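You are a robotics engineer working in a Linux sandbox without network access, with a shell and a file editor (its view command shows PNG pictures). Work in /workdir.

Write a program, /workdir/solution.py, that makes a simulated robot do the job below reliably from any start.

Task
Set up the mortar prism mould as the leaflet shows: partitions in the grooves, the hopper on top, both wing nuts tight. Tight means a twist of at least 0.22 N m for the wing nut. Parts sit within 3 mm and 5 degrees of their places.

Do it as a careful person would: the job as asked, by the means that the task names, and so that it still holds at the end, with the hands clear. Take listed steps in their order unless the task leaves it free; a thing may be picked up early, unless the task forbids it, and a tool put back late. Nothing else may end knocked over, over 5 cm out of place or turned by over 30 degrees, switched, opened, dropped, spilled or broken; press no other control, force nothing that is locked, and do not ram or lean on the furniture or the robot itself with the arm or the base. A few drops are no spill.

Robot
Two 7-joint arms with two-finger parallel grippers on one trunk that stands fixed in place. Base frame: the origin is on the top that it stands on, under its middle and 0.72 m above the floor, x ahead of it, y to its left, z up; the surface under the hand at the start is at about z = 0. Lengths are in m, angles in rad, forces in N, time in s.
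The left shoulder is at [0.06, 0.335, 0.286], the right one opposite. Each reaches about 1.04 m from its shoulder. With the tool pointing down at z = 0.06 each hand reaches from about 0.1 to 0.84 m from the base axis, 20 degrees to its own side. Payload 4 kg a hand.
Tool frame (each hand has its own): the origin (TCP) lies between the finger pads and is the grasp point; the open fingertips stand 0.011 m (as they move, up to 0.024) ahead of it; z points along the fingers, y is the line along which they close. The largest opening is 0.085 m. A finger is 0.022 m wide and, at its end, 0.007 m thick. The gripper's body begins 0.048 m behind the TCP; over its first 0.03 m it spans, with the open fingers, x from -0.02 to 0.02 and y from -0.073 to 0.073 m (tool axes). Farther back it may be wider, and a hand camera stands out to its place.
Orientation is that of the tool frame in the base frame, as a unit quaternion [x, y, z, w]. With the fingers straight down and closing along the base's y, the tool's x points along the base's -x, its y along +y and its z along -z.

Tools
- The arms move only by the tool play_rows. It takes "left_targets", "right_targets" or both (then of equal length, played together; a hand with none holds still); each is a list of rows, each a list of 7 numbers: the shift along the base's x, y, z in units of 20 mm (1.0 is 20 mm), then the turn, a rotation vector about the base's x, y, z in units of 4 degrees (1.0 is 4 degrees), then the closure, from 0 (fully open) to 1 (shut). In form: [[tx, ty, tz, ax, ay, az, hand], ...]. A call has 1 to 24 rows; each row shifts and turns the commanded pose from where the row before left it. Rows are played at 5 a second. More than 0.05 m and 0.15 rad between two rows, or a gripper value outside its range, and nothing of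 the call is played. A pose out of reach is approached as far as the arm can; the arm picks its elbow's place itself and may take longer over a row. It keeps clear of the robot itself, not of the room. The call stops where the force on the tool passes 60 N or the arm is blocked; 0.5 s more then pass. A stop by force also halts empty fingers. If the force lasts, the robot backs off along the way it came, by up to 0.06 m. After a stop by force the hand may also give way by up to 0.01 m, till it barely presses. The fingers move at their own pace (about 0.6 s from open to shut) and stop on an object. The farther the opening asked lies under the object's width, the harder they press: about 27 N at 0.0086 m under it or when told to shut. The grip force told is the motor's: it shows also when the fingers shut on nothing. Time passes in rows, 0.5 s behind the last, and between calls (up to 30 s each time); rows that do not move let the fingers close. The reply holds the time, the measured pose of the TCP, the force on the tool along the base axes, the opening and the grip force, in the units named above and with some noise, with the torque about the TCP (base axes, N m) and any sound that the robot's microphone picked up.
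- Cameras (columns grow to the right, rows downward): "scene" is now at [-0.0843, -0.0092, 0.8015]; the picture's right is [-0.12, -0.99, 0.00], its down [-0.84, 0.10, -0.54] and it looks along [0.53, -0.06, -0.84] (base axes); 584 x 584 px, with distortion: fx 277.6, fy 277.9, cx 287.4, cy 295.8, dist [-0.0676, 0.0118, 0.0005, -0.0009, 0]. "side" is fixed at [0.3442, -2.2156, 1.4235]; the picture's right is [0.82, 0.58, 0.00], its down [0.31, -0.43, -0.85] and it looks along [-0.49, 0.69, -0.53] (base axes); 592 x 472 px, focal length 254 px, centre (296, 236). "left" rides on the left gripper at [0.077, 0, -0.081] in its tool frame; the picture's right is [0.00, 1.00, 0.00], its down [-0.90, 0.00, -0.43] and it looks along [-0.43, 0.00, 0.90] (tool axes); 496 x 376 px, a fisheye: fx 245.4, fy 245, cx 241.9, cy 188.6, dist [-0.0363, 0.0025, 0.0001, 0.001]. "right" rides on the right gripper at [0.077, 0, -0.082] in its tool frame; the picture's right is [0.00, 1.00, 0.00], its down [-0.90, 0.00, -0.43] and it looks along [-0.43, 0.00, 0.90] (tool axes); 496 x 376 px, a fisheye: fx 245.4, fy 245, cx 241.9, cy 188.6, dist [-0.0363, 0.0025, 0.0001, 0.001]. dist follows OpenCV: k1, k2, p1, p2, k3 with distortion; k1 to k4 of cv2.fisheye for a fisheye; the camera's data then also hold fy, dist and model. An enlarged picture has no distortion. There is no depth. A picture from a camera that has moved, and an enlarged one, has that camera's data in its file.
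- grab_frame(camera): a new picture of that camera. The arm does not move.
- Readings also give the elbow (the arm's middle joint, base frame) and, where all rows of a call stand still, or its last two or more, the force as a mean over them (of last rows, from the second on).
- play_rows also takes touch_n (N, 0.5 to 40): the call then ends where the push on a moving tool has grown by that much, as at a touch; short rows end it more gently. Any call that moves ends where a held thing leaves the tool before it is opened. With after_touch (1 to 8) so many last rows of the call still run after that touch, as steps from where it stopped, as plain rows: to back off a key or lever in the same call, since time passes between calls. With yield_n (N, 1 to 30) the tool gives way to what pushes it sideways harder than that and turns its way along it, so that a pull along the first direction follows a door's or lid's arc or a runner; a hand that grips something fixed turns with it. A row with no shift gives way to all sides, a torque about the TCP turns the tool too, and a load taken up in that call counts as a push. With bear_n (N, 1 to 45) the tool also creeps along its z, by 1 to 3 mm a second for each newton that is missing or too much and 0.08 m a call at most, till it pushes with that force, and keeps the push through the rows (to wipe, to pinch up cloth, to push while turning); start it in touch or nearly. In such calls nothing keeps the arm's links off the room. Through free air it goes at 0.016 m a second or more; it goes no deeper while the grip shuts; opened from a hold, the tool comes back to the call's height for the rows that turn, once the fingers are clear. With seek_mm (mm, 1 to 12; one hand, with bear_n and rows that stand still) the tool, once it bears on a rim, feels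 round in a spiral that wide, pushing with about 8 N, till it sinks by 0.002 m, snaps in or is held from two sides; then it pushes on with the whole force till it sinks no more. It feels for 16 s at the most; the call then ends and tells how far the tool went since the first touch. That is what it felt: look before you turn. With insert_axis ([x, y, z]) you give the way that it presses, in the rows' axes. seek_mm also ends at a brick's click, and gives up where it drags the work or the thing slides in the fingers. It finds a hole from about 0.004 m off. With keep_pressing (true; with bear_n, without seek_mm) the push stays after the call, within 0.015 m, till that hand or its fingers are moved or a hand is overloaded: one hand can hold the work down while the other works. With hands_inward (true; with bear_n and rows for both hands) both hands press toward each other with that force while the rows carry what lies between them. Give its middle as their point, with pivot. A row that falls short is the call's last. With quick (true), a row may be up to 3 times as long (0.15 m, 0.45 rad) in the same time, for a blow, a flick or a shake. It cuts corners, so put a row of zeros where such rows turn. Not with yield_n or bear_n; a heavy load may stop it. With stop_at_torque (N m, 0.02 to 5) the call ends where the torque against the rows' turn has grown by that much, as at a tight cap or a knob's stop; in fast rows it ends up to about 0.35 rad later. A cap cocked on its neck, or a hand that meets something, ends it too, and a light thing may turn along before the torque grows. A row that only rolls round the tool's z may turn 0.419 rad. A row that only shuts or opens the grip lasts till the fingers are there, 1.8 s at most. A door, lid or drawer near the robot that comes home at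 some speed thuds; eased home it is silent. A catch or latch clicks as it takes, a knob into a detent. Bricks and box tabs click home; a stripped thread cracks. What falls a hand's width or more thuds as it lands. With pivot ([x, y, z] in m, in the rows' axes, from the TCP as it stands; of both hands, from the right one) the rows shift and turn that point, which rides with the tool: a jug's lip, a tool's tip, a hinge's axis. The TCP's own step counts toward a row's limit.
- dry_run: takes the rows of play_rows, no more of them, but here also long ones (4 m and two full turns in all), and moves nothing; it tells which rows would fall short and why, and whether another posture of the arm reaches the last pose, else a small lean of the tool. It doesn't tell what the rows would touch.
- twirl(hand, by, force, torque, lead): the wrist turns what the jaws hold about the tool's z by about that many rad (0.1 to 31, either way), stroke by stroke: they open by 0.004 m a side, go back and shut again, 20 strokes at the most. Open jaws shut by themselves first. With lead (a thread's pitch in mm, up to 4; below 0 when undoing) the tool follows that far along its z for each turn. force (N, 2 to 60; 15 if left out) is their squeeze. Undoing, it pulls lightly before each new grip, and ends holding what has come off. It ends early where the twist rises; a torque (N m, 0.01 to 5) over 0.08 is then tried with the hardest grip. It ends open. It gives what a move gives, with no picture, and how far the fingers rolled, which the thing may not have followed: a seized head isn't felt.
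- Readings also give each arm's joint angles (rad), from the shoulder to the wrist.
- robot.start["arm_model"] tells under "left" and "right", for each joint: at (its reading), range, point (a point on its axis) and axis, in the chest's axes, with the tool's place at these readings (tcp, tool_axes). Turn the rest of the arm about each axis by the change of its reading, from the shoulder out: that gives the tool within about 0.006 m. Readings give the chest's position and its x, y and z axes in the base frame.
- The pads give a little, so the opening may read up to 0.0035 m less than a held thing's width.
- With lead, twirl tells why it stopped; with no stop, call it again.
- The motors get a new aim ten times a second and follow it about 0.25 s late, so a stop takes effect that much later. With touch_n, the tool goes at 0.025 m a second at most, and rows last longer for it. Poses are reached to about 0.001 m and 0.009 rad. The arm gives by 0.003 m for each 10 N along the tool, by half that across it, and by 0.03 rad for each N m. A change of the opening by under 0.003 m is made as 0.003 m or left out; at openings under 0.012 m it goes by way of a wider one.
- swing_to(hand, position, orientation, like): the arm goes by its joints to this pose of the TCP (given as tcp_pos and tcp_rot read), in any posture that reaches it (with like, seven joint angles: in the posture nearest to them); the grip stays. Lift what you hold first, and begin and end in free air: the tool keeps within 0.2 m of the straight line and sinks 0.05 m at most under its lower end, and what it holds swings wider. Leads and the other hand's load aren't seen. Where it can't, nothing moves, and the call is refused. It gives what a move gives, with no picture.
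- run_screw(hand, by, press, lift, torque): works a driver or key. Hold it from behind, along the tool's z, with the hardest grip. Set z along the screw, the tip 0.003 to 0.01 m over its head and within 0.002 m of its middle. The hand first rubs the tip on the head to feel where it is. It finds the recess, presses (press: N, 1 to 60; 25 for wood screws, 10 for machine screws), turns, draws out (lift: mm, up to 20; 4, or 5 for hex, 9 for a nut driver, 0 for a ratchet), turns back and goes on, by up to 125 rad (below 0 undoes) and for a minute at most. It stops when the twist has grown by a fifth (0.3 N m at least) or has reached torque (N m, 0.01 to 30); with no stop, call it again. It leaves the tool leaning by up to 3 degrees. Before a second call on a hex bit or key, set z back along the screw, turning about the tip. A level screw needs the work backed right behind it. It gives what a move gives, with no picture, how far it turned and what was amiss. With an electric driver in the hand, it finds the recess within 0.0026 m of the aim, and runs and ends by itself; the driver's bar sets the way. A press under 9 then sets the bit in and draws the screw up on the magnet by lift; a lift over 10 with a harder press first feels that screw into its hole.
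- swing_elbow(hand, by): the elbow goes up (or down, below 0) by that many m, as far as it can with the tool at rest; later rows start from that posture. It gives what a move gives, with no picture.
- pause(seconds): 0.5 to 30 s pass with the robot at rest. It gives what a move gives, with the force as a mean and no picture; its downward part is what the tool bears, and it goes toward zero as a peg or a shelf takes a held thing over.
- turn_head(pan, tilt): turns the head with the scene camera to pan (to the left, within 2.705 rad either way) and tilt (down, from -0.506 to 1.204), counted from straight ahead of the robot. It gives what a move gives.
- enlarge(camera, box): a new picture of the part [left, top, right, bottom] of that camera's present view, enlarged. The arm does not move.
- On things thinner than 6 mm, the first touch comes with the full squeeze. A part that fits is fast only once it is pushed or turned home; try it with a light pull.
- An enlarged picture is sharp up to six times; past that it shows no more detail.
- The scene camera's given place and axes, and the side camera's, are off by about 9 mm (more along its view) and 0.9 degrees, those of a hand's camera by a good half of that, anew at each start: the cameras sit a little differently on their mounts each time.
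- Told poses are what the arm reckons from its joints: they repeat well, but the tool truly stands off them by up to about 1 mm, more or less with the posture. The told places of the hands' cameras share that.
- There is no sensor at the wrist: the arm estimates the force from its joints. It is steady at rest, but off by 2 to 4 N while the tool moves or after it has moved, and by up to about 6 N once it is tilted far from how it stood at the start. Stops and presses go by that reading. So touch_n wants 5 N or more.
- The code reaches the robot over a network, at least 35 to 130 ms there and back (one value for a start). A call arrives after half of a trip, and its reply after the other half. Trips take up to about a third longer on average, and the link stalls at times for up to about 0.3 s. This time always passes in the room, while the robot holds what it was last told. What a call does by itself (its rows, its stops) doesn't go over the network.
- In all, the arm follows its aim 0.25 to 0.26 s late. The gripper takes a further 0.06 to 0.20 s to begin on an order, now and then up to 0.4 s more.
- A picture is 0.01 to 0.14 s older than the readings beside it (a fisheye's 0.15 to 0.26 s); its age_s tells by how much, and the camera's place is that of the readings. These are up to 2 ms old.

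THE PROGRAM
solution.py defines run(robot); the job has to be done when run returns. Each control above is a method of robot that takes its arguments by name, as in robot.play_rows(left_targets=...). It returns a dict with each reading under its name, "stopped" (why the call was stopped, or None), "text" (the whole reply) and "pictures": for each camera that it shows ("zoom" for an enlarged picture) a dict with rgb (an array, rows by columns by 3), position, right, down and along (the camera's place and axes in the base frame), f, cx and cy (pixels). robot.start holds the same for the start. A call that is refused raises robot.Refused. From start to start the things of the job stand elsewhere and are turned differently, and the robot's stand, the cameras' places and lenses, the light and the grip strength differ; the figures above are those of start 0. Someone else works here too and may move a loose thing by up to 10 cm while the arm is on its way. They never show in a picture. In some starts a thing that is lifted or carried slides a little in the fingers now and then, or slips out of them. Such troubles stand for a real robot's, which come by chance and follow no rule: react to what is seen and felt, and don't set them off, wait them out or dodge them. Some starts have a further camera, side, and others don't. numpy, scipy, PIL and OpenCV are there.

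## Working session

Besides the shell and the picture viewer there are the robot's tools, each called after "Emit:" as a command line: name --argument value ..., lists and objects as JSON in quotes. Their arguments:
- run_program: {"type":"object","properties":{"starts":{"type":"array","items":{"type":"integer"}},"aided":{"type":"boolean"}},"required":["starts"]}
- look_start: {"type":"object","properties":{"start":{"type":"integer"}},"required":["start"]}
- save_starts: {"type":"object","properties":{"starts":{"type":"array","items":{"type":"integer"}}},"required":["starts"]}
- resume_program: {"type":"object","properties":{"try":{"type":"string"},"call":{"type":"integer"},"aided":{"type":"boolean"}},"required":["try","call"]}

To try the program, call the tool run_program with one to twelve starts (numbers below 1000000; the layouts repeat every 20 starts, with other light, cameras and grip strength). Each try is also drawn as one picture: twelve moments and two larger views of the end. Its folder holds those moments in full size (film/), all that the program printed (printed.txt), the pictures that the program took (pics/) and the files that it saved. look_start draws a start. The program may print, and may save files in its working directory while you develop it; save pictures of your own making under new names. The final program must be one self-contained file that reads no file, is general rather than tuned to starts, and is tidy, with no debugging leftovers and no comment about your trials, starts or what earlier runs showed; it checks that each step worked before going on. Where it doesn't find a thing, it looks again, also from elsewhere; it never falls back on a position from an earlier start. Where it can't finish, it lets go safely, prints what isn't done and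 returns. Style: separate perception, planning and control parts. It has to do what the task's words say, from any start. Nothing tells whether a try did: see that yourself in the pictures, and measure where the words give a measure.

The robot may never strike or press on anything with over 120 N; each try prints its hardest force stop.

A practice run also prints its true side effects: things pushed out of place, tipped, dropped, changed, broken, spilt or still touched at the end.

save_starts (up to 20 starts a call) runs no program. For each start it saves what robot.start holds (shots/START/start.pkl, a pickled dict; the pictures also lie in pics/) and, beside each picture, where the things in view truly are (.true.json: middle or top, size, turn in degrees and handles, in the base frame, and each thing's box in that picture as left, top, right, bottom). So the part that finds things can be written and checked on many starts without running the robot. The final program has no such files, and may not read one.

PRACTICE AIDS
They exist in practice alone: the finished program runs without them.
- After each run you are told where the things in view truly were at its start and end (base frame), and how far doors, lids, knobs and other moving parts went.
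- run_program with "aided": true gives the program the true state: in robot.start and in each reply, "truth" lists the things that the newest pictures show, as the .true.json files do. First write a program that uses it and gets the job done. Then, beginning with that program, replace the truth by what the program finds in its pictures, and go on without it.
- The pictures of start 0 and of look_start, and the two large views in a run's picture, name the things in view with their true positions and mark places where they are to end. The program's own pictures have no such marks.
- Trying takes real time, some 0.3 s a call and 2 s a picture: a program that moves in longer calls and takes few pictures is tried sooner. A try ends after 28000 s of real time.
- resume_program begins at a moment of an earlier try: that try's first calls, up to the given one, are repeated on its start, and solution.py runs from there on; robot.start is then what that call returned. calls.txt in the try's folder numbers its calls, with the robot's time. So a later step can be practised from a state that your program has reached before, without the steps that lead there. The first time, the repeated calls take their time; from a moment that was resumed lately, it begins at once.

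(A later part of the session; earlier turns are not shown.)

```bash
cd /workdir/dev; cat src/e_view.py src/f_colour.py src/g_find.py
```

```text
# ======================================================================
# Perception: pictures, and fitting a shape's edges to them
# ======================================================================


class Mount:
    """How a camera truly sits, as a correction to its told pose."""

    def __init__(self):
        self.error = np.eye(4)


class View:
    """One picture with its camera. `blinds` (solids) and `arms` (spheres) are the robot in it."""

    def __init__(self, picture, mount, blinds=None, arms=None):
        self.rgb = np.asarray(picture["rgb"])
        self.height, self.width = self.rgb.shape[:2]
        axes = np.array([picture["right"], picture["down"], picture["along"]]).T
        self.told = pose(picture["position"], Rotation.from_matrix(axes).as_matrix())
        self.mount = mount
        self.blinds, self.arms = blinds or Solids(), arms or Spheres()
        self.f = np.array([picture["f"], picture.get("fy", picture["f"])])
        self.centre = np.array([picture["cx"], picture["cy"]])
        self.model, self.dist = picture.get("model"), picture.get("dist")
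        if self.model is None:
            self.centre = self.centre - 0.5
        self.smooth = cv2.GaussianBlur(self.rgb.astype(np.float32), (0, 0), 0.7)
        self.tone = np.log(self.smooth + 25)

    @property
    def camera(self):
        return self.told @ self.mount.error

    @property
    def eye(self):
        return self.camera[:3, 3]

    def colours(self):
        return Colours(self)

    def clear(self):
        """The pixels that show the room and not the robot."""
        hidden = silhouette(self.project(self.blinds.corners()), (self.height, self.width))
        away = np.linalg.norm(self.arms.centres - self.eye, axis=1)
        ahead = (self.arms.centres - self.eye) @ self.camera[:3, 2]
        for pixel, radius, reach, depth in zip(self.project(self.arms.centres), self.arms.radii, away, ahead):
            if depth > 0.3 * reach:
                size = self.f[0] * radius / reach * (reach / depth) ** (0.5 if self.model == "fisheye" else 1.5)
                cv2.circle(hidden, (int(pixel[0]), int(pixel[1])), int(size), 1, -1)
        hidden = cv2.dilate(hidden, disc(int(0.025 * self.f[0])))
        return self.inside(np.moveaxis(np.indices(hidden.shape)[::-1], 0, 2)) & (hidden == 0)

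    def project(self, points, camera=None):
        p = apply(inverse(self.camera if camera is None else camera), points)
        if self.model == "fisheye":
            radius = np.maximum(np.hypot(p[..., 0], p[..., 1]), 1e-9)
            angle = np.arctan2(radius, p[..., 2])
            bent = angle * np.polyval([*self.dist[::-1], 1], angle ** 2)
            flat = p[..., :2] * np.where(angle < 1.6, bent / radius, 1e4)[..., None]
        else:
            flat = p[..., :2] / np.maximum(p[..., 2:], 1e-4)
            if self.model == "radial":
                square = np.minimum((flat ** 2).sum(-1, keepdims=True), 3.0)
                flat = flat * (1 + square * (self.dist[0] + square * self.dist[1]))
        return self.centre + self.f * flat

    def locate(self, pixel, height):
        """The point at that height which shows at the pixel."""
        wanted = (np.asarray(pixel, float) - self.centre) / self.f
        flat = wanted.copy()
        for _ in range(12):
            shown = (self.project(np.r_[flat, 1.0], np.eye(4)) - self.centre) / self.f
            flat += (wanted - shown) * (1 + flat @ flat * (self.model == "fisheye")) ** 0.7
        ray = self.camera[:3, :3] @ np.r_[flat, 1.0]
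        return self.eye + ray * (height - self.eye[2]) / min(ray[2], -0.05)

    def inside(self, pixels, border=2):
        inside = ((pixels > border) & (pixels < (self.width - 1 - border, self.height - 1 - border))).all(-1)
        if self.model == "fisheye":
            inside &= np.linalg.norm(pixels - self.centre, axis=-1) < 0.97 * self.f[0]
        return inside

    def sees(self, points, others=None):
        """Which of the points are in the picture and not hidden."""
        seen = self.inside(self.project(points))
        screens = self.blinds if others is None else self.blinds + others
        seen[seen] = ~screens.hide(points[seen], self.eye)
        return seen


def disc(radius):
    return cv2.getStructuringElement(cv2.MORPH_ELLIPSE, (2 * radius + 1,) * 2)


def silhouette(pieces, size):
    """A mask of the convex pieces, each given by the pixels of its corners."""
    mask = np.zeros(size, np.uint8)
    for corners in (np.clip(pieces, -4000, 4000) * 8).astype(np.int32):
        cv2.fillConvexPoly(mask, cv2.convexHull(corners), 1, shift=3)
    return mask


def sample(image, pixels):
    """The image at a two-dimensional array of pixel places."""
    pixels = np.clip(pixels, -9, 9999).astype(np.float32)
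    return cv2.remap(image, pixels[..., 0], pixels[..., 1], cv2.INTER_LINEAR, borderMode=cv2.BORDER_REPLICATE)


class EdgeProfiles:
    """The picture's edge strength across each visible edge point of a shape."""

    STEPS = np.arange(-20, 21)

    def __init__(self, view, shape, T, reach, others):
        rows = shape.edges(apply(inverse(T), view.eye))
        screens = shape.solids.grown(-0.3 * MM).at(T) + others.grown(0.5 * MM)
        rows = rows[view.sees(apply(T, rows[:, :3]), screens)]
        self.points, tangents, self.outward, self.weights = rows[:, :3], rows[:, 3:6], rows[:, 6:9], rows[:, 9]
        self.view, self.count = view, len(rows)
        if not self.count:
            return
        placed = apply(T, self.points)
        self.pixels = view.project(placed)
        along = unit(view.project(apply(T, self.points + 0.1 * MM * tangents)) - self.pixels)
        self.normals = along[:, ::-1] * (1, -1)
        self.scale = view.f[0] / np.maximum(apply(inverse(view.camera), placed)[:, 2], 0.02)
        stride = np.maximum(reach * self.scale / 14, 0.5)
        self.offsets = stride[:, None] * self.STEPS
        across = self.pixels[:, None] + self.offsets[..., None] * self.normals[:, None]
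        span = np.maximum(stride, 1.0)[:, None, None] * self.normals[:, None]
        slope = sum(sample(view.tone, across + span + side * along[:, None])
                    - sample(view.tone, across - span + side * along[:, None]) for side in (-1.5, 0, 1.5)) / 3
        strength = np.sqrt((slope ** 2).mean(axis=2))
        before, after = np.roll(strength, 1, axis=1), np.roll(strength, -1, axis=1)
        peak = (strength > before) & (strength >= after) & view.inside(across)
        peak[:, [0, -1]] = False
        bend = np.minimum(before - 2 * strength + after, -1e-6)
        self.offsets = self.offsets + peak * stride[:, None] * 0.5 * (before - after) / bend
        self.peaks = peak * strength ** 2 / (strength ** 2 + 0.07 ** 2) * (0.5 + 0.5 * np.minimum(strength / 0.4, 1))

    def shifts(self, T, swell, camera=None):
        """How far, in pixels, each edge point moves across its edge under another pose."""
        points = apply(T, self.points + swell * self.outward)
        return ((self.view.project(points, camera) - self.pixels) * self.normals).sum(1)


class Fit:
    """A fitted pose, the share of its edges that the pictures show, and its uncertainty."""

    def __init__(self, T, support=0.0, count=0, sigma=np.full(6, np.inf)):
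        self.pose, self.support, self.count, self.sigma = T, support, count, sigma


def fit_shape(views, shape, guess, sigma, reach, others=None, mount=None, prior=None):
    """Fit a shape's pose, and a camera's mount if given, to the edges in the views.

    The pose may leave `prior` (the guess by default) by about `sigma`: three shifts and three
    turns in its own frame. Edges are sought as far as `reach` from their guessed places. Bevels
    and glare make a thing look a little thinner or thicker, so that swell is fitted too.
    """
    others = Solids() if others is None else others
    prior = guess if prior is None else prior
    sigma = np.array([*sigma, *([5 * MM] * 3 + [0.7 * DEG] * 3 if mount else []), 0.3 * MM])
    poses = [inverse(prior) @ guess] + ([mount.error] if mount else [])
    x = np.concatenate([np.r_[T[:3, 3], Rotation.from_matrix(T[:3, :3]).as_rotvec()] for T in poses] + [[0.0]])

    def shifts(profiles, x):
        T = prior @ small_motion(x)
        error = small_motion(x[6:]) if mount else None
        return np.concatenate([p.shifts(T, x[-1], p.view.told @ error if p.view.mount is mount else None)
                               for p in profiles])

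    for window in (reach, max(reach / 2.5, 0.6 * MM), 0.5 * MM):
        profiles = [EdgeProfiles(v, shape, prior @ small_motion(x), window, others) for v in views]
        profiles = [p for p in profiles if p.count]
        if not profiles:
            return Fit(guess)
        now = shifts(profiles, x)
        J = np.stack([(shifts(profiles, x + step) - now) / 1e-5 for step in 1e-5 * np.eye(len(x))], axis=1)
        offsets, peaks, scale, weights = (np.concatenate([getattr(p, name) for p in profiles])
                                          for name in ("offsets", "peaks", "scale", "weights"))
        offsets = offsets - now[:, None]
        noise = np.hypot(0.5, 0.15 * MM * scale)
        change = np.zeros(len(x))
        for width in np.geomspace(0.7 * window, 0.25 * window, 8):
            spread = np.hypot(noise, width * scale)
            likely = peaks * np.exp(-0.5 * ((offsets - (J @ change)[:, None]) / spread[:, None]) ** 2)
            total = likely.sum(1)
            target = (likely * offsets).sum(1) / np.maximum(total, 1e-9)
            trust = weights * total / (total + 0.15) / spread ** 2 / 4
            normal = (J.T * trust) @ J + np.diag(sigma ** -2.0)
            change = np.linalg.solve(normal, J.T @ (trust * target) - x / sigma ** 2)
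        x = x + change
        if mount:
            mount.error = small_motion(x[6:])
    close = np.abs(offsets - (J @ change)[:, None]) < 2.2 * noise[:, None]
    support = np.average(np.minimum((peaks * close).max(1) / 0.4, 1), weights=weights)
    return Fit(prior @ small_motion(x), float(support), len(weights), np.sqrt(np.diag(np.linalg.inv(normal)))[:6])


class Colours:
    """A picture's pixels sorted by material. Colours are judged against the bench top's own."""

    def __init__(self, view):
        red, green, blue = np.moveaxis(np.log(view.smooth + 12), 2, 0)
        reddish, yellowish = red - green, green - blue
        bench = self.surely_bench(reddish + yellowish, (np.abs(reddish - yellowish) < 0.15) & (green > 4))
        reddish, yellowish, light = (c - np.median(c[bench]) for c in (reddish, yellowish, green))
        warm = reddish + yellowish
        self.bench = (np.abs(warm) < 0.13) & (np.abs(reddish - yellowish) < 0.11) & (np.abs(light + 0.1) < 0.5)
        self.pale = (warm < -0.13) & (reddish > -0.25) & (light > -0.45)
        self.steel = (warm < -0.13) & (reddish > -0.3)
        self.red = reddish - yellowish > 0.22
        self.green = (reddish - yellowish < -0.2) & (reddish < -0.25)
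        self.gold = (yellowish > 0.3) & (yellowish - reddish > 0.25) & ~self.green
        self.black = ((light < -0.8) | self.steel & (light < 0)) & ~self.green & ~self.red & ~self.gold

    @staticmethod
    def surely_bench(warmth, dull):
        """Of the dull colours that fill much of the picture, the bench top's is the warmest."""
        counts, edges = np.histogram(warmth[dull], np.arange(0.1, 0.56, 0.01))
        counts = ndimage.gaussian_filter1d(counts.astype(float), 2.5, mode="nearest")
        peaks = np.flatnonzero((counts[1:-1] > counts[:-2]) & (counts[1:-1] >= counts[2:])) + 1
        peaks = peaks[counts[peaks] > 0.25 * counts[peaks].max(initial=0)]
        bench = dull & (np.abs(warmth - (edges[peaks[-1]] if len(peaks) else 0.3)) < 0.06)
        return bench | (bench.sum() < 50)


# ======================================================================
# Perception: finding the parts and the room
# ======================================================================


class Thing:
    """A part as it was seen. `frame` is the level frame of its rest, `ground` the height that it lies on."""

    def __init__(self, kind, rest, frame, score=0.0, ground=0.0):
        self.kind, self.rest, self.frame, self.score, self.ground = kind, rest, frame, score, ground

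    @property
    def pose(self):
        return self.frame @ self.rest.lay

    @property
    def place(self):
        return self.frame[:3, 3]

    @property
    def solids(self):
        return self.rest.shape.solids.at(self.frame)

    @property
    def points(self):
        return apply(self.frame, self.rest.shape.points)

    def fitted(self, views, reach, others=None, mount=None):
        """The thing with its pose fitted to the views; its score is the share of edges seen."""
        rest, size = self.rest, np.abs(self.rest.shape.points).max()
        prior = flat_pose(*self.place[:2], self.ground + rest.height, yaw_of(self.frame))
        sigma = [2 * reach, 2 * reach, *rest.play, 2 * reach / size if rest.period else 1e-4]
        fit = fit_shape(views, rest.shape, self.frame, sigma, reach, others, mount, prior)
        return Thing(self.kind, rest, fit.pose, fit.support * min(fit.count / 30, 1), self.ground)


def match_blob(view, kind, blob, ground=0.0):
    """The poses of a part whose silhouettes suit a mask, the best first; the score is the overlap."""
    rows, columns = np.nonzero(blob)
    centre = np.array([columns.mean(), rows.mean()])
    zoom = 30 / (np.hypot(columns - centre[0], rows - centre[1]).max() + 1)
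    size, middle = (96, 96), np.array([48.0, 48.0])
    smooth = cv2.GaussianBlur(blob.astype(np.float32), (0, 0), 0.4 / min(zoom, 1))
    seen = cv2.warpAffine(smooth, np.c_[zoom * np.eye(2), middle - zoom * centre], size) > 0.5

    def trial(rest, corners, spot, yaw):
        pieces = (view.project(apply(flat_pose(*spot, yaw), corners)) - centre) * zoom + middle
        moments = cv2.moments(silhouette(pieces, size))
        off = middle - np.array([moments["m10"], moments["m01"]]) / max(moments["m00"], 1)
        drawn = silhouette(pieces + off, size) > 0
        return (drawn & seen).sum() / max((drawn | seen).sum(), 1), yaw, off

    matches = []
    for rest in kind.rests:
        corners = rest.shape.solids.corners()
        height = ground + rest.height
        spot = view.locate(centre, height + corners[..., 2].mean())
        spot[2] = height
        coarse = [trial(rest, corners, spot, yaw) for yaw in np.arange(0, rest.period + 1e-6, 15 * DEG)[:24]]
        coarse.sort(key=lambda t: -t[0])
        rivals = [t for t in coarse if abs(wrap(t[1] - coarse[0][1], rest.period or 1)) > 0.6]
        for _, rough, off in coarse[:1] + rivals[:1]:
            near = view.locate(view.project(spot) + off / zoom, height)
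            steps = np.linspace(-8, 8, 7) * DEG if rest.period else [0]
            overlap, yaw, off = max((trial(rest, corners, near, rough + s) for s in steps), key=lambda t: t[0])
            near = view.locate(view.project(near) + off / zoom, height)
            matches.append(Thing(kind, rest, flat_pose(*near, yaw), overlap, ground))
    return sorted(matches, key=lambda thing: -thing.score)


def ground_at(base, points):
    """The height of what lies under the points: the base plate or the bench."""
    return BASE_TOP * (np.abs(apply(inverse(base.frame), points)[..., :2]) < BASE_HALF).all(axis=-1)


def find_by_colour(view, kind, ground=0.0, base=None):
    """For each patch of the part's colour and about its size, the poses that suit it."""
    rest = kind.rests[0]
    mask = (getattr(view.colours, kind.colour) & view.clear).astype(np.uint8)
    pixel = view.eye[2] / view.f[0]
    mask = cv2.morphologyEx(mask, cv2.MORPH_CLOSE, disc(int(np.clip(2 * MM / pixel, 1, 8))))
    if kind is not HOPPER:
        mask = ndimage.binary_fill_holes(mask).astype(np.uint8)
    count, labels, stats, centres = cv2.connectedComponentsWithStats(mask)
    found = []
    for i in np.flatnonzero(stats[1:, cv2.CC_STAT_AREA] >= 12) + 1:
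        spot = view.locate(centres[i], rest.height)
        pixels = view.project(apply(pose(spot), rest.shape.solids.corners()))
        expected = cv2.contourArea(cv2.convexHull(np.clip(pixels, -4000, 4000).reshape(-1, 2).astype(np.float32)))
        if 0.2 < stats[i, cv2.CC_STAT_AREA] / max(expected, 1) < 1.8 and within_reach(spot):
            found.append(match_blob(view, kind, labels == i, ground_at(base, spot) if base else ground))
    return found


def within_reach(point):
    return point[0] > 0.03 and np.hypot(point[0] - 0.06, abs(point[1]) - 0.335) < 0.75


class BenchMap:
    """The bench from above: where any view shows its bare top, and where something pale stands."""

    STEP = 0.003

    def __init__(self, views):
        xs, ys = np.arange(-0.05, 1.0, self.STEP), np.arange(-0.9, 0.9, self.STEP)
        self.cells = np.stack(np.broadcast_arrays(xs[:, None], ys[None], 0.0), axis=2)
        bench, pale, seen = np.zeros((3, len(xs), len(ys)))
        for view in views:
            layers = np.dstack([view.colours.bench, view.colours.pale, view.clear]) & view.clear[..., None]
            pixels = view.project(self.cells)
            steep = np.linalg.norm(self.cells - view.eye, axis=2) < 2.5 * view.eye[2]
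            votes = (sample(layers.astype(np.float32), pixels) > 0.6) & steep[..., None]
            bench, pale, seen = bench + votes[..., 0], pale + votes[..., 1], seen + votes[..., 2]
        self.seen = seen > 0
        self.bare = self.patches((bench > 0) & (bench >= pale), 2, 0.01)
        self.plain = bench > 0.7 * seen
        self.pale, self.paleness = (pale > 0) & ~self.bare, pale / np.maximum(seen, 1)

    def patches(self, mask, radius, area):
        """The mask without its thin parts and its patches under that area."""
        mask = cv2.morphologyEx(mask.astype(np.uint8), cv2.MORPH_OPEN, disc(radius))
        count, labels, stats, _ = cv2.connectedComponentsWithStats(mask)
        return (stats[:, cv2.CC_STAT_AREA] * self.STEP ** 2 > area)[labels] & (mask > 0)

    def boundary(self, region, beyond, bearings):
        """The straight line along which `region` best gives way to `beyond`, facing one of the bearings.

        Returns a level frame on that line, with x across it, and the ends of the stretch along its y.
        """
        rim = region & ~ndimage.binary_erosion(region, border_value=1)
        rim = self.cells[rim & (cv2.dilate(beyond.astype(np.uint8), disc(3)) > 0)][:, :2]
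        bulk = self.cells[::4, ::4][region[::4, ::4]][:, :2]
        ticks, best = np.arange(-1.5, 1.5, self.STEP), (0, 0, 0)
        for bearing in bearings:
            normal = np.array([np.cos(bearing), np.sin(bearing)])
            on_line = ndimage.gaussian_filter1d(np.histogram(rim @ normal, ticks)[0].astype(float), 1.5)
            past = len(bulk) - np.roll(np.cumsum(np.histogram(bulk @ normal, ticks)[0]), -4)
            score = on_line - 0.05 * past
            best = max(best, (score.max(), bearing, ticks[score.argmax()] + self.STEP))
        frame = turn(Z, best[1]) @ shift(best[2])
        along = rim[np.abs(rim @ frame[:2, 0] - best[2]) < 0.012] @ frame[:2, 1]
        return (frame, along.min(), along.max()) if best[0] > 4 else (frame, 0.0, 0.0)

    def pale_share(self, frame, near, far, start, end):
        """How pale the views show a rectangle of that frame."""
        x, y, _ = np.moveaxis(apply(inverse(frame), self.cells), 2, 0)
        strip = self.seen & (x > near) & (x < far) & (y > start) & (y < end)
        return self.paleness[strip].mean() if strip.sum() > 500 else 0.0

    def walls(self):
        """Walls stand where the bare top ends along a straight line, with something pale beyond."""
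        walls = Solids()
        for side, paleness in ((-90, 0.8), (0, 0.6), (90, 0.8)):
            frame, start, end = self.boundary(self.bare, self.seen & ~self.bare, np.arange(side - 15, side + 15, 0.25) * DEG)
            if end - start > 0.2 and self.pale_share(frame, 0.03, 0.15, start, end) > paleness:
                walls += box(0, 1, -2, 2, -0.1, 2).at(frame)
        return walls

    def leaflets(self, walls):
        """Leaflets are large pale patches within the walls. They lean back from their feet."""
        inside = np.ones(self.pale.shape, bool)
        for frame, half in zip(walls.poses, walls.halves):
            inside &= apply(inverse(frame), self.cells)[..., 0] < -half[0] - 0.02
        labels, count = ndimage.label(self.patches(self.pale & inside, 1, 0.012))
        leaflets = Solids()
        for sheet in (labels == i + 1 for i in range(count)):
            frame, start, end = self.boundary(sheet, self.bare, np.arange(150, 210, 0.5) * DEG)
            if frame[0, 3] > 0.2 and end - start > 0.08 and self.pale_share(frame, -0.22, -0.005, start, end) > 0.6:
                sides = start - 0.005, end + 0.005
                leaflets += (box(-0.03, 0, *sides, 0, 0.3).at(frame @ turn(Y, -LEAFLET_LEAN))
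                             + box(-0.2, -0.1, *sides, 0, 0.28).at(frame))
        return leaflets

    def room(self):
        walls = self.walls()
        return walls + self.leaflets(walls)

    def elbow_room(self, known):
        """For a coarse grid of places, how far the bare top reaches round each, but for the known solids."""
        away = known.gaps(self.cells.reshape(-1, 3)).min(axis=0, initial=1).reshape(self.plain.shape)
        free = self.patches(self.plain | (away < 0.012) | self.bare & (away < 0.04), 1, 0.01)
        room = ndimage.distance_transform_edt(free, self.STEP)
        return self.cells[::7, ::7].reshape(-1, 3), room[::7, ::7].ravel()
```

```bash
cd /workdir/dev; cat src/h_parts.py src/p_kin.py src/q_route.py
```

```text
def colour_share(views, colour, points):
    """For a two-dimensional array of points, the share of the views that show a colour there."""
    votes = np.zeros((*points.shape[:2], 2))
    for view in views:
        layers = np.dstack([getattr(view.colours, colour) & view.clear, view.clear]).astype(np.float32)
        steepness = (view.eye[2] - points[..., 2]) / np.linalg.norm(points - view.eye, axis=2)
        votes += steepness[..., None] ** 4 * sample(layers, view.project(points))
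    return (votes[..., 0] / (votes[..., 1] + 0.02)).astype(np.float32)


class ColourSlice:
    """A slice through the room at some height over the ground, with each cell's share of a colour.

    The views agree only where a surface of that colour truly lies at that height.
    """

    STEP = 0.002

    def __init__(self, views, colour, height, base, solids):
        xs, ys = np.arange(-0.05, 0.8, self.STEP), np.arange(-0.8, 0.8, self.STEP)
        self.cells = np.stack(np.broadcast_arrays(xs[:, None], ys[None], height), axis=2)
        self.cells[..., 2] += ground_at(base, self.cells)
        self.share, self.solids = colour_share(views, colour, self.cells), solids

    def vacant(self, point):
        return within_reach(point) and self.solids.gaps(point[None] - 0.006 * Z).min() > 3 * MM

    def bars(self, length, width):
        """Level frames of the bars of about that size, with x along them, the clearest first."""
        size = int(np.hypot(*self.share.shape))
        middle = np.array(self.share.shape[::-1]) / 2
        along, across = round(length / self.STEP) | 1, round(width / self.STEP) | 1
        flank, end = across // 2 + 4, along // 2 + 6
        peaks = []
        for angle in np.arange(0, 180, 3.0):
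            M = cv2.getRotationMatrix2D(tuple(middle), angle, 1.0)
            M[:, 2] += size / 2 - middle
            turned = cv2.warpAffine(self.share, M, (size, size))
            strip, cap = cv2.blur(turned, (3, along)), cv2.blur(turned, (across, 5))
            score = (cv2.blur(turned, (across, along))
                     - 0.5 * (np.roll(strip, flank, axis=1) + np.roll(strip, -flank, axis=1))
                     - 0.1 * (np.roll(cap, end, axis=0) + np.roll(cap, -end, axis=0)))
            back = cv2.invertAffineTransform(M)
            for row, column in np.argwhere((score > 0.35) & (score >= cv2.dilate(score, disc(3)))):
                y, x = back @ (column, row, 1) * self.STEP + self.cells[0, 0, [1, 0]]
                peaks.append((score[row, column], x, y, np.arctan2(back[0, 1], back[1, 1])))
        frames, taken = [], Solids()
        spine = np.linspace(-0.45, 0.45, 31)[:, None] * length * X
        for _, x, y, yaw in sorted(peaks, reverse=True):
            frame = flat_pose(x, y, self.cells[0, 0, 2], yaw)
            if self.vacant(frame[:3, 3]) and taken.gaps(apply(frame, spine)).min(initial=1) > 4 * MM:
                frames.append(frame)
                taken += box(-length / 2, length / 2, -width / 2, width / 2, -1, 1).at(frame)
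        return frames


def nearest_views(views, place, count=4):
    """The views that show a place from nearest."""
    showing = [view for view in views if view.sees(place[None])[0]]
    return sorted(showing, key=lambda view: np.linalg.norm(view.eye - place))[:count]


def top_match(views, plate):
    """How well a plate's top face fills a patch of steel, with none round it: 1 at best."""
    hx, hy, hz = np.abs(plate.rest.shape.points).max(axis=0)
    xs, ys = np.linspace(4 * MM - hx, hx - 4 * MM, 40), np.linspace(2.5 * MM - hy, hy - 2.5 * MM, 20)
    lines = [lattice(xs, [b * (hy + out)], [hz]) for out in (-2 * MM, 2.5 * MM) for b in (-1, 1)]
    lines += [lattice([-hx - out, hx + out], ys, [hz]) for out in (-3 * MM, 4 * MM)]
    shares = colour_share(views, "steel", apply(plate.frame, lines))
    return float(shares.mean(axis=1) @ (0.25, 0.25, -0.25, -0.25, 0.5, -0.5))


def plate_guesses(frame, lying, ground):
    """Every way in which a plate could make a bar at that frame."""
    return [Thing(kind, rest, flat_pose(*frame[:2, 3], ground + rest.height, yaw_of(frame) + yaw), 0, ground)
            for kind in (PARTITION, END_PLATE) for rest in kind.rests if rest.name == lying
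            for yaw in np.arange(0, rest.period - 1, np.pi)]


def find_plates(views, base, fixed):
    groups, plates = [], []
    for lying, height, width in (("upright", PLATE_HEIGHT + 2.5 * MM, 0.009), ("flat", 0.012, 0.037)):
        bars = ColourSlice(views, "steel", height, base, fixed).bars(0.166, width)
        groups += [plate_guesses(frame, lying, ground_at(base, frame[:3, 3])) for frame in bars]
    for rivals in groups:
        others = fixed + union(other[0].solids for other in groups if other is not rivals)
        near = nearest_views(views, rivals[0].place)
        fits = [rival.fitted(near, 0.006, others) for rival in rivals]
        for fit in fits:
            fit.score = (fit.score + top_match(near, fit)) / 2
        plates.append(max(fits, key=lambda fit: fit.score))
    return plates


def best_fit(views, rivals, reach, others):
    """Fit the likelier of the silhouette matches to the edges, and keep the best by both measures."""
    rivals = sorted(rivals, key=lambda rival: -rival.score)
    rivals = [rival for rival in rivals[:5] if rival.score > rivals[0].score - 0.12]
    fits = [rival.fitted(views, reach, others) for rival in rivals]
    for fit, rival in zip(fits, rivals):
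        fit.score = (2 * fit.score + rival.score) / 3
    return max(fits, key=lambda fit: fit.score, default=None)


def find_coloured(views, kind, base, others):
    """The hoppers, sleeves or nuts that at least two views agree on."""
    sightings = [poses for view in views for poses in find_by_colour(view, kind, base=base) if poses[0].score > 0.5]
    sightings = [poses for poses in sightings if others.gaps(poses[0].place[None] + 0.01 * Z).min() > 3 * MM]
    sightings.sort(key=lambda poses: -poses[0].score)
    size, found = np.abs(kind.shape.points[:, :2]).max(), []
    while sightings and len(found) < kind.count + 3:
        first = sightings[0][0]
        agreeing = [poses for poses in sightings if distance(poses[0].frame, first.frame) < 0.4 * size + 0.007]
        sightings = [poses for poses in sightings if distance(poses[0].frame, first.frame) > size + 0.007]
        if len(agreeing) > 1:
            rivals = [thing for poses in agreeing[:2] for thing in poses[:3]]
            found.append(best_fit(nearest_views(views, first.place), rivals, 0.003 + 0.03 * size, others))
    return found


def find_parts(views, base, fixed, wanted):
    """The loose parts. Of look-alikes, those near the base plate are taken to be its own."""

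    def likeliest(found):
        def merit(thing):
            return thing.score - max(distance(thing.frame, base.frame) - 0.5, 0)

        found = sorted((thing for thing in found if merit(thing) > 0.48), key=merit, reverse=True)
        return [thing for kind in PARTS for thing in [t for t in found if t.kind is kind][:wanted[kind] + 1]]

    things = likeliest(find_plates(views, base, fixed)) if wanted[END_PLATE] + wanted[PARTITION] else []
    for kind in (HOPPER, SLEEVE, NUT):
        others = fixed + union(thing.solids for thing in things)
        things += likeliest(find_coloured(views, kind, base, others))[:wanted[kind]]
    return things


def recognise(view, thing, others):
    """A thing as a close view shows it, or None if it is not about where it was."""
    kind, frame = thing.kind, thing.frame
    if kind in (SLEEVE, NUT):
        near = [poses for poses in find_by_colour(view, kind, thing.ground) if distance(poses[0].frame, frame) < 0.03]
        rivals = min(near, key=lambda poses: distance(poses[0].frame, frame), default=[])
        found = best_fit([view], rivals, 0.002, others)
        found = found and found.fitted([view], 0.001, others)
    else:
        rivals = [thing] + (plate_guesses(frame, thing.rest.name, thing.ground) if kind is not HOPPER else [])
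        fits = [rival.fitted([view], 0.01, others).fitted([view], 0.003, others) for rival in rivals]
        found = max(fits, key=lambda fit: fit.score + 0.03 * (fit.kind is kind))
    return found if found and found.score > 0.5 else None


# ======================================================================
# Planning: the arms' kinematics, clearances and routes
# ======================================================================


class Kinematics:
    """One 7-joint arm, from the robot's own account of its joints."""

    def __init__(self, model, chest):
        self.at = np.array(model["at"])
        self.limits = np.array(model["range"])
        self.points = apply(chest, model["point"])
        self.axes = unit(np.array(model["axis"]) @ chest[:3, :3].T)
        tool = Rotation.from_matrix(np.array(model["tool_axes"]).T).as_matrix()
        self.tool = chest @ pose(model["tcp"], tool)
        upright, points, axes = (a[0] for a in self.forward(np.zeros((1, 7))))
        self.signs = np.sign(axes[:, 1] + axes[:, 2])
        self.shoulder = np.array([points[0, 0], points[0, 1], points[1, 2]])
        self.upper = points[3, 2] - points[1, 2]
        self.fore = points[5, 2] - points[3, 2]
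        self.hand = upright[2, 3] - points[5, 2]
        self.upright = upright[:3, :3]

    def forward(self, q):
        """Tool poses, joint points and joint axes for rows of joint angles."""
        n = len(q)
        R, t = np.tile(np.eye(3), (n, 1, 1)), np.zeros((n, 3))
        points, axes = np.empty((n, 7, 3)), np.empty((n, 7, 3))
        for j in range(7):
            points[:, j] = R @ self.points[j] + t
            axes[:, j] = R @ self.axes[j]
            K = np.cross(np.eye(3), self.axes[j])
            angle = (q[:, j] - self.at[j])[:, None, None]
            R = R @ (np.eye(3) + np.sin(angle) * K + (1 - np.cos(angle)) * (K @ K))
            t = points[:, j] - R @ self.points[j]
        T = np.tile(np.eye(4), (n, 1, 1))
        T[:, :3, :3] = R @ self.tool[:3, :3]
        T[:, :3, 3] = R @ self.tool[:3, 3] + t
        return T, points, axes

    def settle(self, q, T, steps=4):
        """The least change of the joints q that brings the tool to T, and the error left."""
        q = np.array(q, float)
        for step in range(steps + 1):
            now, points, axes = self.forward(q)
            spin = Rotation.from_matrix(T[..., :3, :3] @ now[:, :3, :3].transpose(0, 2, 1))
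            error = np.hstack([T[..., :3, 3] - now[:, :3, 3], spin.as_rotvec()])
            if step == steps:
                return q, np.linalg.norm(error, axis=1)
            J = np.concatenate([np.cross(axes, now[:, None, :3, 3] - points), axes], axis=2)
            gram = J.transpose(0, 2, 1) @ J + 1e-4 * np.eye(6)
            q += (J @ np.linalg.solve(gram, error[..., None]))[..., 0]

    def margin(self, q):
        """How far the joints are from their nearest limit."""
        return np.minimum(q - self.limits[:, 0], self.limits[:, 1] - q).min(axis=-1)

    def postures(self, T, swivels):
        """Joint angles that reach T with the elbow swung that far from its highest place."""
        to_wrist = T[:3, 3] - self.hand * T[:3, 2] - self.shoulder
        reach = np.linalg.norm(to_wrist)
        bend = (reach ** 2 - self.upper ** 2 - self.fore ** 2) / (2 * self.upper * self.fore)
        if abs(bend) > 0.985:
            return np.empty((0, 7))
        way = to_wrist / reach
        up = unit(Z - way[2] * way)
        along = (reach ** 2 + self.upper ** 2 - self.fore ** 2) / (2 * reach)
        out = np.cos(swivels)[:, None] * up + np.sin(swivels)[:, None] * np.cross(way, up)
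        elbow = along * way + np.sqrt(self.upper ** 2 - along ** 2) * out
        upper, fore = unit(elbow), unit(to_wrist - elbow)
        hinge = unit(np.cross(upper, fore))
        first = np.stack([np.cross(hinge, upper), hinge, upper], axis=2)
        second = np.stack([np.cross(hinge, fore), hinge, fore], axis=2)
        last = second.transpose(0, 2, 1) @ T[:3, :3] @ self.upright.T

        def angles(R, side):
            return np.stack([np.arctan2(side * R[:, 1, 2], side * R[:, 0, 2]),
                             side * np.arccos(np.clip(R[:, 2, 2], -1, 1)),
                             np.arctan2(side * R[:, 2, 1], -side * R[:, 2, 0])], axis=1)

        elbows = np.full((len(swivels), 1), np.arccos(bend))
        q = np.vstack([np.hstack([angles(first, a), elbows, angles(last, b)])
                       for a in (1, -1) for b in (1, -1)]) * self.signs
        q = q[self.margin(q) > 0]
        if not len(q):
            return q
        q, error = self.settle(q, T, 3)
        return q[(error < 0.001) & (self.margin(q) > 0)]


JOINT_MARGIN = 0.12
LINK_CLEARANCE = 0.015
TRAVEL_CLEARANCE = 0.012
TRUNK = box(-0.16, 0.05, -0.05, 0.05, 0, 0.9)


def least_gap(solids, centres, radii):
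    """For each row of sphere centres, the least distance of its spheres to the solids."""
    middle = (centres.min(axis=1) + centres.max(axis=1)) / 2
    extent = (np.linalg.norm(centres - middle[:, None], axis=2) + radii).max(axis=1)
    near = solids.gaps(middle) < extent + 0.05
    least = np.full(len(centres), 0.05)
    for i in np.flatnonzero(near.any(axis=1)):
        rows = near[i]
        gaps = solids.only([i]).gaps(centres[rows].reshape(-1, 3)).reshape(rows.sum(), -1) - radii
        least[rows] = np.minimum(least[rows], gaps.min(axis=1))
    return least


def carried(body, poses):
    """The body's sphere centres at each of the poses."""
    poses = np.asarray(poses)
    return body.centres @ poses[:, :3, :3].transpose(0, 2, 1) + poses[:, None, :3, 3]


def body_gap(solids, body, poses):
    return least_gap(solids, carried(body, poses), body.radii)


def sphere_gap(centres, radii, others, other_radii):
    between = np.linalg.norm(centres[:, :, None] - others[..., None, :, :], axis=3)
    return (between - radii[:, None] - other_radii).min(axis=(1, 2))


def link_spheres(kinematics, q):
    """Sphere centres along upper arm, forearm and wrist for rows of joint angles, and their radii."""
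    tools, points, _ = kinematics.forward(q)
    shoulder, elbow, wrist, flange = points[:, 1], points[:, 3], points[:, 5], points[:, 6]
    chain = [shoulder + s * (elbow - shoulder) for s in np.linspace(0.3, 1, 7)]
    chain += [elbow + s * (wrist - elbow) for s in np.linspace(0.2, 1, 7)]
    chain += [wrist + s * (flange - wrist) for s in np.linspace(0.3, 0.95, 4)]
    radii = [0.052] * 5 + [0.06, 0.072, 0.058] + [0.05] * 5 + [0.058] + [0.048] * 4
    return np.stack(chain, axis=1), np.array(radii), tools


def straight(A, B, extra_turn=0.0, step=0.04, turn_step=0.13):
    """Tool poses from A to B; the roll about the tool's z is changed by extra_turn."""
    axis = np.cross(A[:3, 2], B[:3, 2])
    lean = unit(axis) * np.arctan2(np.linalg.norm(axis), A[:3, 2] @ B[:3, 2])
    rest = (Rotation.from_rotvec(lean).as_matrix() @ A[:3, :3]).T @ B[:3, :3]
    roll = np.arctan2(rest[1, 0], rest[0, 0]) + extra_turn
    if distance(A, B) < 1e-4 and np.linalg.norm(lean) < 1e-3:
        turn_step *= 2.5
    n = int(np.ceil(max(distance(A, B) / step, np.hypot(roll, np.linalg.norm(lean)) / turn_step, 1e-3)))
    shares = np.arange(1, n + 1)[:, None] / n
    poses = np.tile(np.eye(4), (n, 1, 1))
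    poses[:, :3, 3] = A[:3, 3] + shares * (B[:3, 3] - A[:3, 3])
    poses[:, :3, :3] = (Rotation.from_rotvec(shares * lean).as_matrix() @ A[:3, :3]
                        @ Rotation.from_rotvec(shares * roll * Z).as_matrix())
    return list(poses)


def through(poses, step=0.04):
    return [T for A, B in zip(poses, poses[1:]) for T in straight(A, B, step=step)]


class Route:
    """Tool poses to follow, with at most one swing by the joints between two stretches."""

    def __init__(self, before, swing=None, after=()):
        self.before, self.swing, self.after = list(before), swing, list(after)

    def __len__(self):
        return len(self.before) + len(self.after) + 20 * bool(self.swing)


class Router:
    """Finds postures and routes for one arm among fixed solids and the other arm."""

    def __init__(self, kinematics, solids, other_arm, body):
        self.kinematics, self.other_arm, self.body = kinematics, other_arm, body
        x, y, z = kinematics.shoulder
        self.inward = -np.sign(y)
        self.column = cylinder(x, y, 0.05, 0, z + 0.06)
        self.solids = solids + TRUNK + cylinder(x, -y, 0.052, 0, z + 0.06)

    def link_gap(self, q):
        """How far the arm's links are from everything, and the hand from the robot itself."""
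        centres, radii, tools = link_spheres(self.kinematics, q)
        hand = carried(Spheres(self.body.centres[::4], self.body.radii[::4]), tools), self.body.radii[::4]
        other = self.other_arm.centres, self.other_arm.radii
        return np.min([least_gap(self.solids, centres, radii),
                       least_gap(self.column, centres[:, 10:], radii[10:]) + 0.01,
                       sphere_gap(centres, radii, *other), sphere_gap(*hand, *other) + 0.008,
                       sphere_gap(*hand, centres[:, :7], radii[:7])], axis=0)

    def hand_gap(self, poses):
        return body_gap(self.solids + self.column, self.body, poses)

    def trace(self, q, poses):
        """The joint angles along tool poses, for each row of q, and whether the arm can follow."""
        trail, able = [], np.ones(len(q), bool)
        floor = np.minimum(JOINT_MARGIN, self.kinematics.margin(q) - 0.01)
        for T in poses:
            before = q
            q, error = self.kinematics.settle(q, T, 2)
            able &= (error < 0.002) & (self.kinematics.margin(q) > floor) & (np.abs(q - before).max(axis=1) < 0.45)
            trail.append(q)
            if not able.any():
                break
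        return np.stack(trail, axis=1), able

    def postures(self, T, then=()):
        """Clear postures at T from which the tool can go on through `then`, the best first."""
        q = self.kinematics.postures(T, np.linspace(-1.5, 1.5, 21))
        q = q[self.kinematics.margin(q) > JOINT_MARGIN + 0.04]
        if not len(q):
            return q
        trail, able = self.trace(q, [T] + through([T, *then]))
        q, trail = q[able], trail[able]
        if not len(q):
            return q
        ends = trail[:, [0, trail.shape[1] // 2, -1]]
        gap = self.link_gap(ends.reshape(-1, 7)).reshape(len(q), -1).min(axis=1)
        margin = self.kinematics.margin(trail).min(axis=1)
        elbow = self.kinematics.forward(q)[1][:, 3]
        cost = (-20 * gap - 2 * np.minimum(margin, 0.6) - 3 * elbow[:, 2] - self.inward * elbow[:, 1]
                + 0.8 * (q[:, 1] < 0) + 0.8 * (q[:, 5] < 0))
        order = np.argsort(cost)
        return q[order[gap[order] > LINK_CLEARANCE + 0.003]]

    def follows(self, q, poses, then=()):
        """The joint angles at the last pose, if the links stay clear all the way and through `then`."""
        trail, able = self.trace(q[None], poses + through([poses[-1], *then]))
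        if not able[0]:
            return None
        gaps = self.link_gap(np.vstack([q, trail[0]]))
        return trail[0, len(poses) - 1] if gaps.min() > min(LINK_CLEARANCE, gaps[0] - MM) else None

    def route(self, q, start, goal, then=(), swings=True):
        """A clear route from the present pose to the goal, or None."""
        ends = self.hand_gap([start, goal])
        if ends[1] < 0:
            return None
        limits = np.minimum(ends - MM, TRAVEL_CLEARANCE)

        def clear(poses):
            away = np.linalg.norm(np.array(poses)[:, None, :3, 3] - [start[:3, 3], goal[:3, 3]], axis=2)
            return (self.hand_gap(poses) > np.minimum((limits + 0.05 * away).min(axis=1), TRAVEL_CLEARANCE)).all()

        def raised(T, height, x=None, y=None):
            position = [T[0, 3] if x is None else x, T[1, 3] if y is None else y, max(T[2, 3], height)]
            return pose(position, T[:3, :3])

        mid_y = self.kinematics.shoulder[1] + 0.2 * self.inward
        stations = [(start, goal)] + [(raised(start, h), raised(goal, h)) for h in (0.15, 0.2, 0.3)]
        stations += [(raised(start, h, x, y), raised(goal, h, x, y))
                     for h in (0.2, 0.3) for x, y in ((0.36, None), (0.38, mid_y), (0.45, mid_y))]

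        def legs(A, B):
            lift, drop = raised(start, A[2, 3]), raised(goal, B[2, 3])
            return through(distinct([start, lift, A]), 0.03), through(distinct([B, drop, goal]), 0.03)

        def distinct(poses):
            return poses[:1] + [B for A, B in zip(poses, poses[1:]) if distance(A, B) > MM]

        for A, B in stations:
            out, back = legs(A, B)
            roll = rotation_between(A, B) @ A[:3, 2]
            for extra in (0.0, -2 * np.pi * np.sign(roll)):
                poses = out + straight(A, B, extra) + back
                if clear(poses) and self.follows(q, poses, then) is not None:
                    return Route(poses)

        arrivals = self.postures(goal, then) if swings else ()
        for A, B in stations[2:] if len(arrivals) else ():
            out, back = legs(A, B)
            first = self.follows(q, out) if out else q
            if first is None or not clear(out + [B] + back):
                continue
            trail, able = self.trace(arrivals[:12], [goal] + back[::-1] + [B])
            lasts = trail[able, -1]
            for last in lasts[np.argsort(np.arange(len(lasts)) * 0.15 + np.abs(lasts - first).max(axis=1))]:
                swing = np.linspace(first, last, 30)
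                tools = self.kinematics.forward(swing)[0]
                stray = tools[:, :3, 3] - np.linspace(A[:3, 3], B[:3, 3], 30)
                gaps = self.link_gap(swing)
                if (np.linalg.norm(stray, axis=1).max() < 0.17 and tools[:, 2, 3].min() > min(A[2, 3], B[2, 3]) - 0.04
                        and gaps.min() > min(LINK_CLEARANCE, gaps[0] - MM) and clear(tools)
                        and self.follows(last, [B] + back, then) is not None):
                    return Route(out, (B, last), back)
        return None
```

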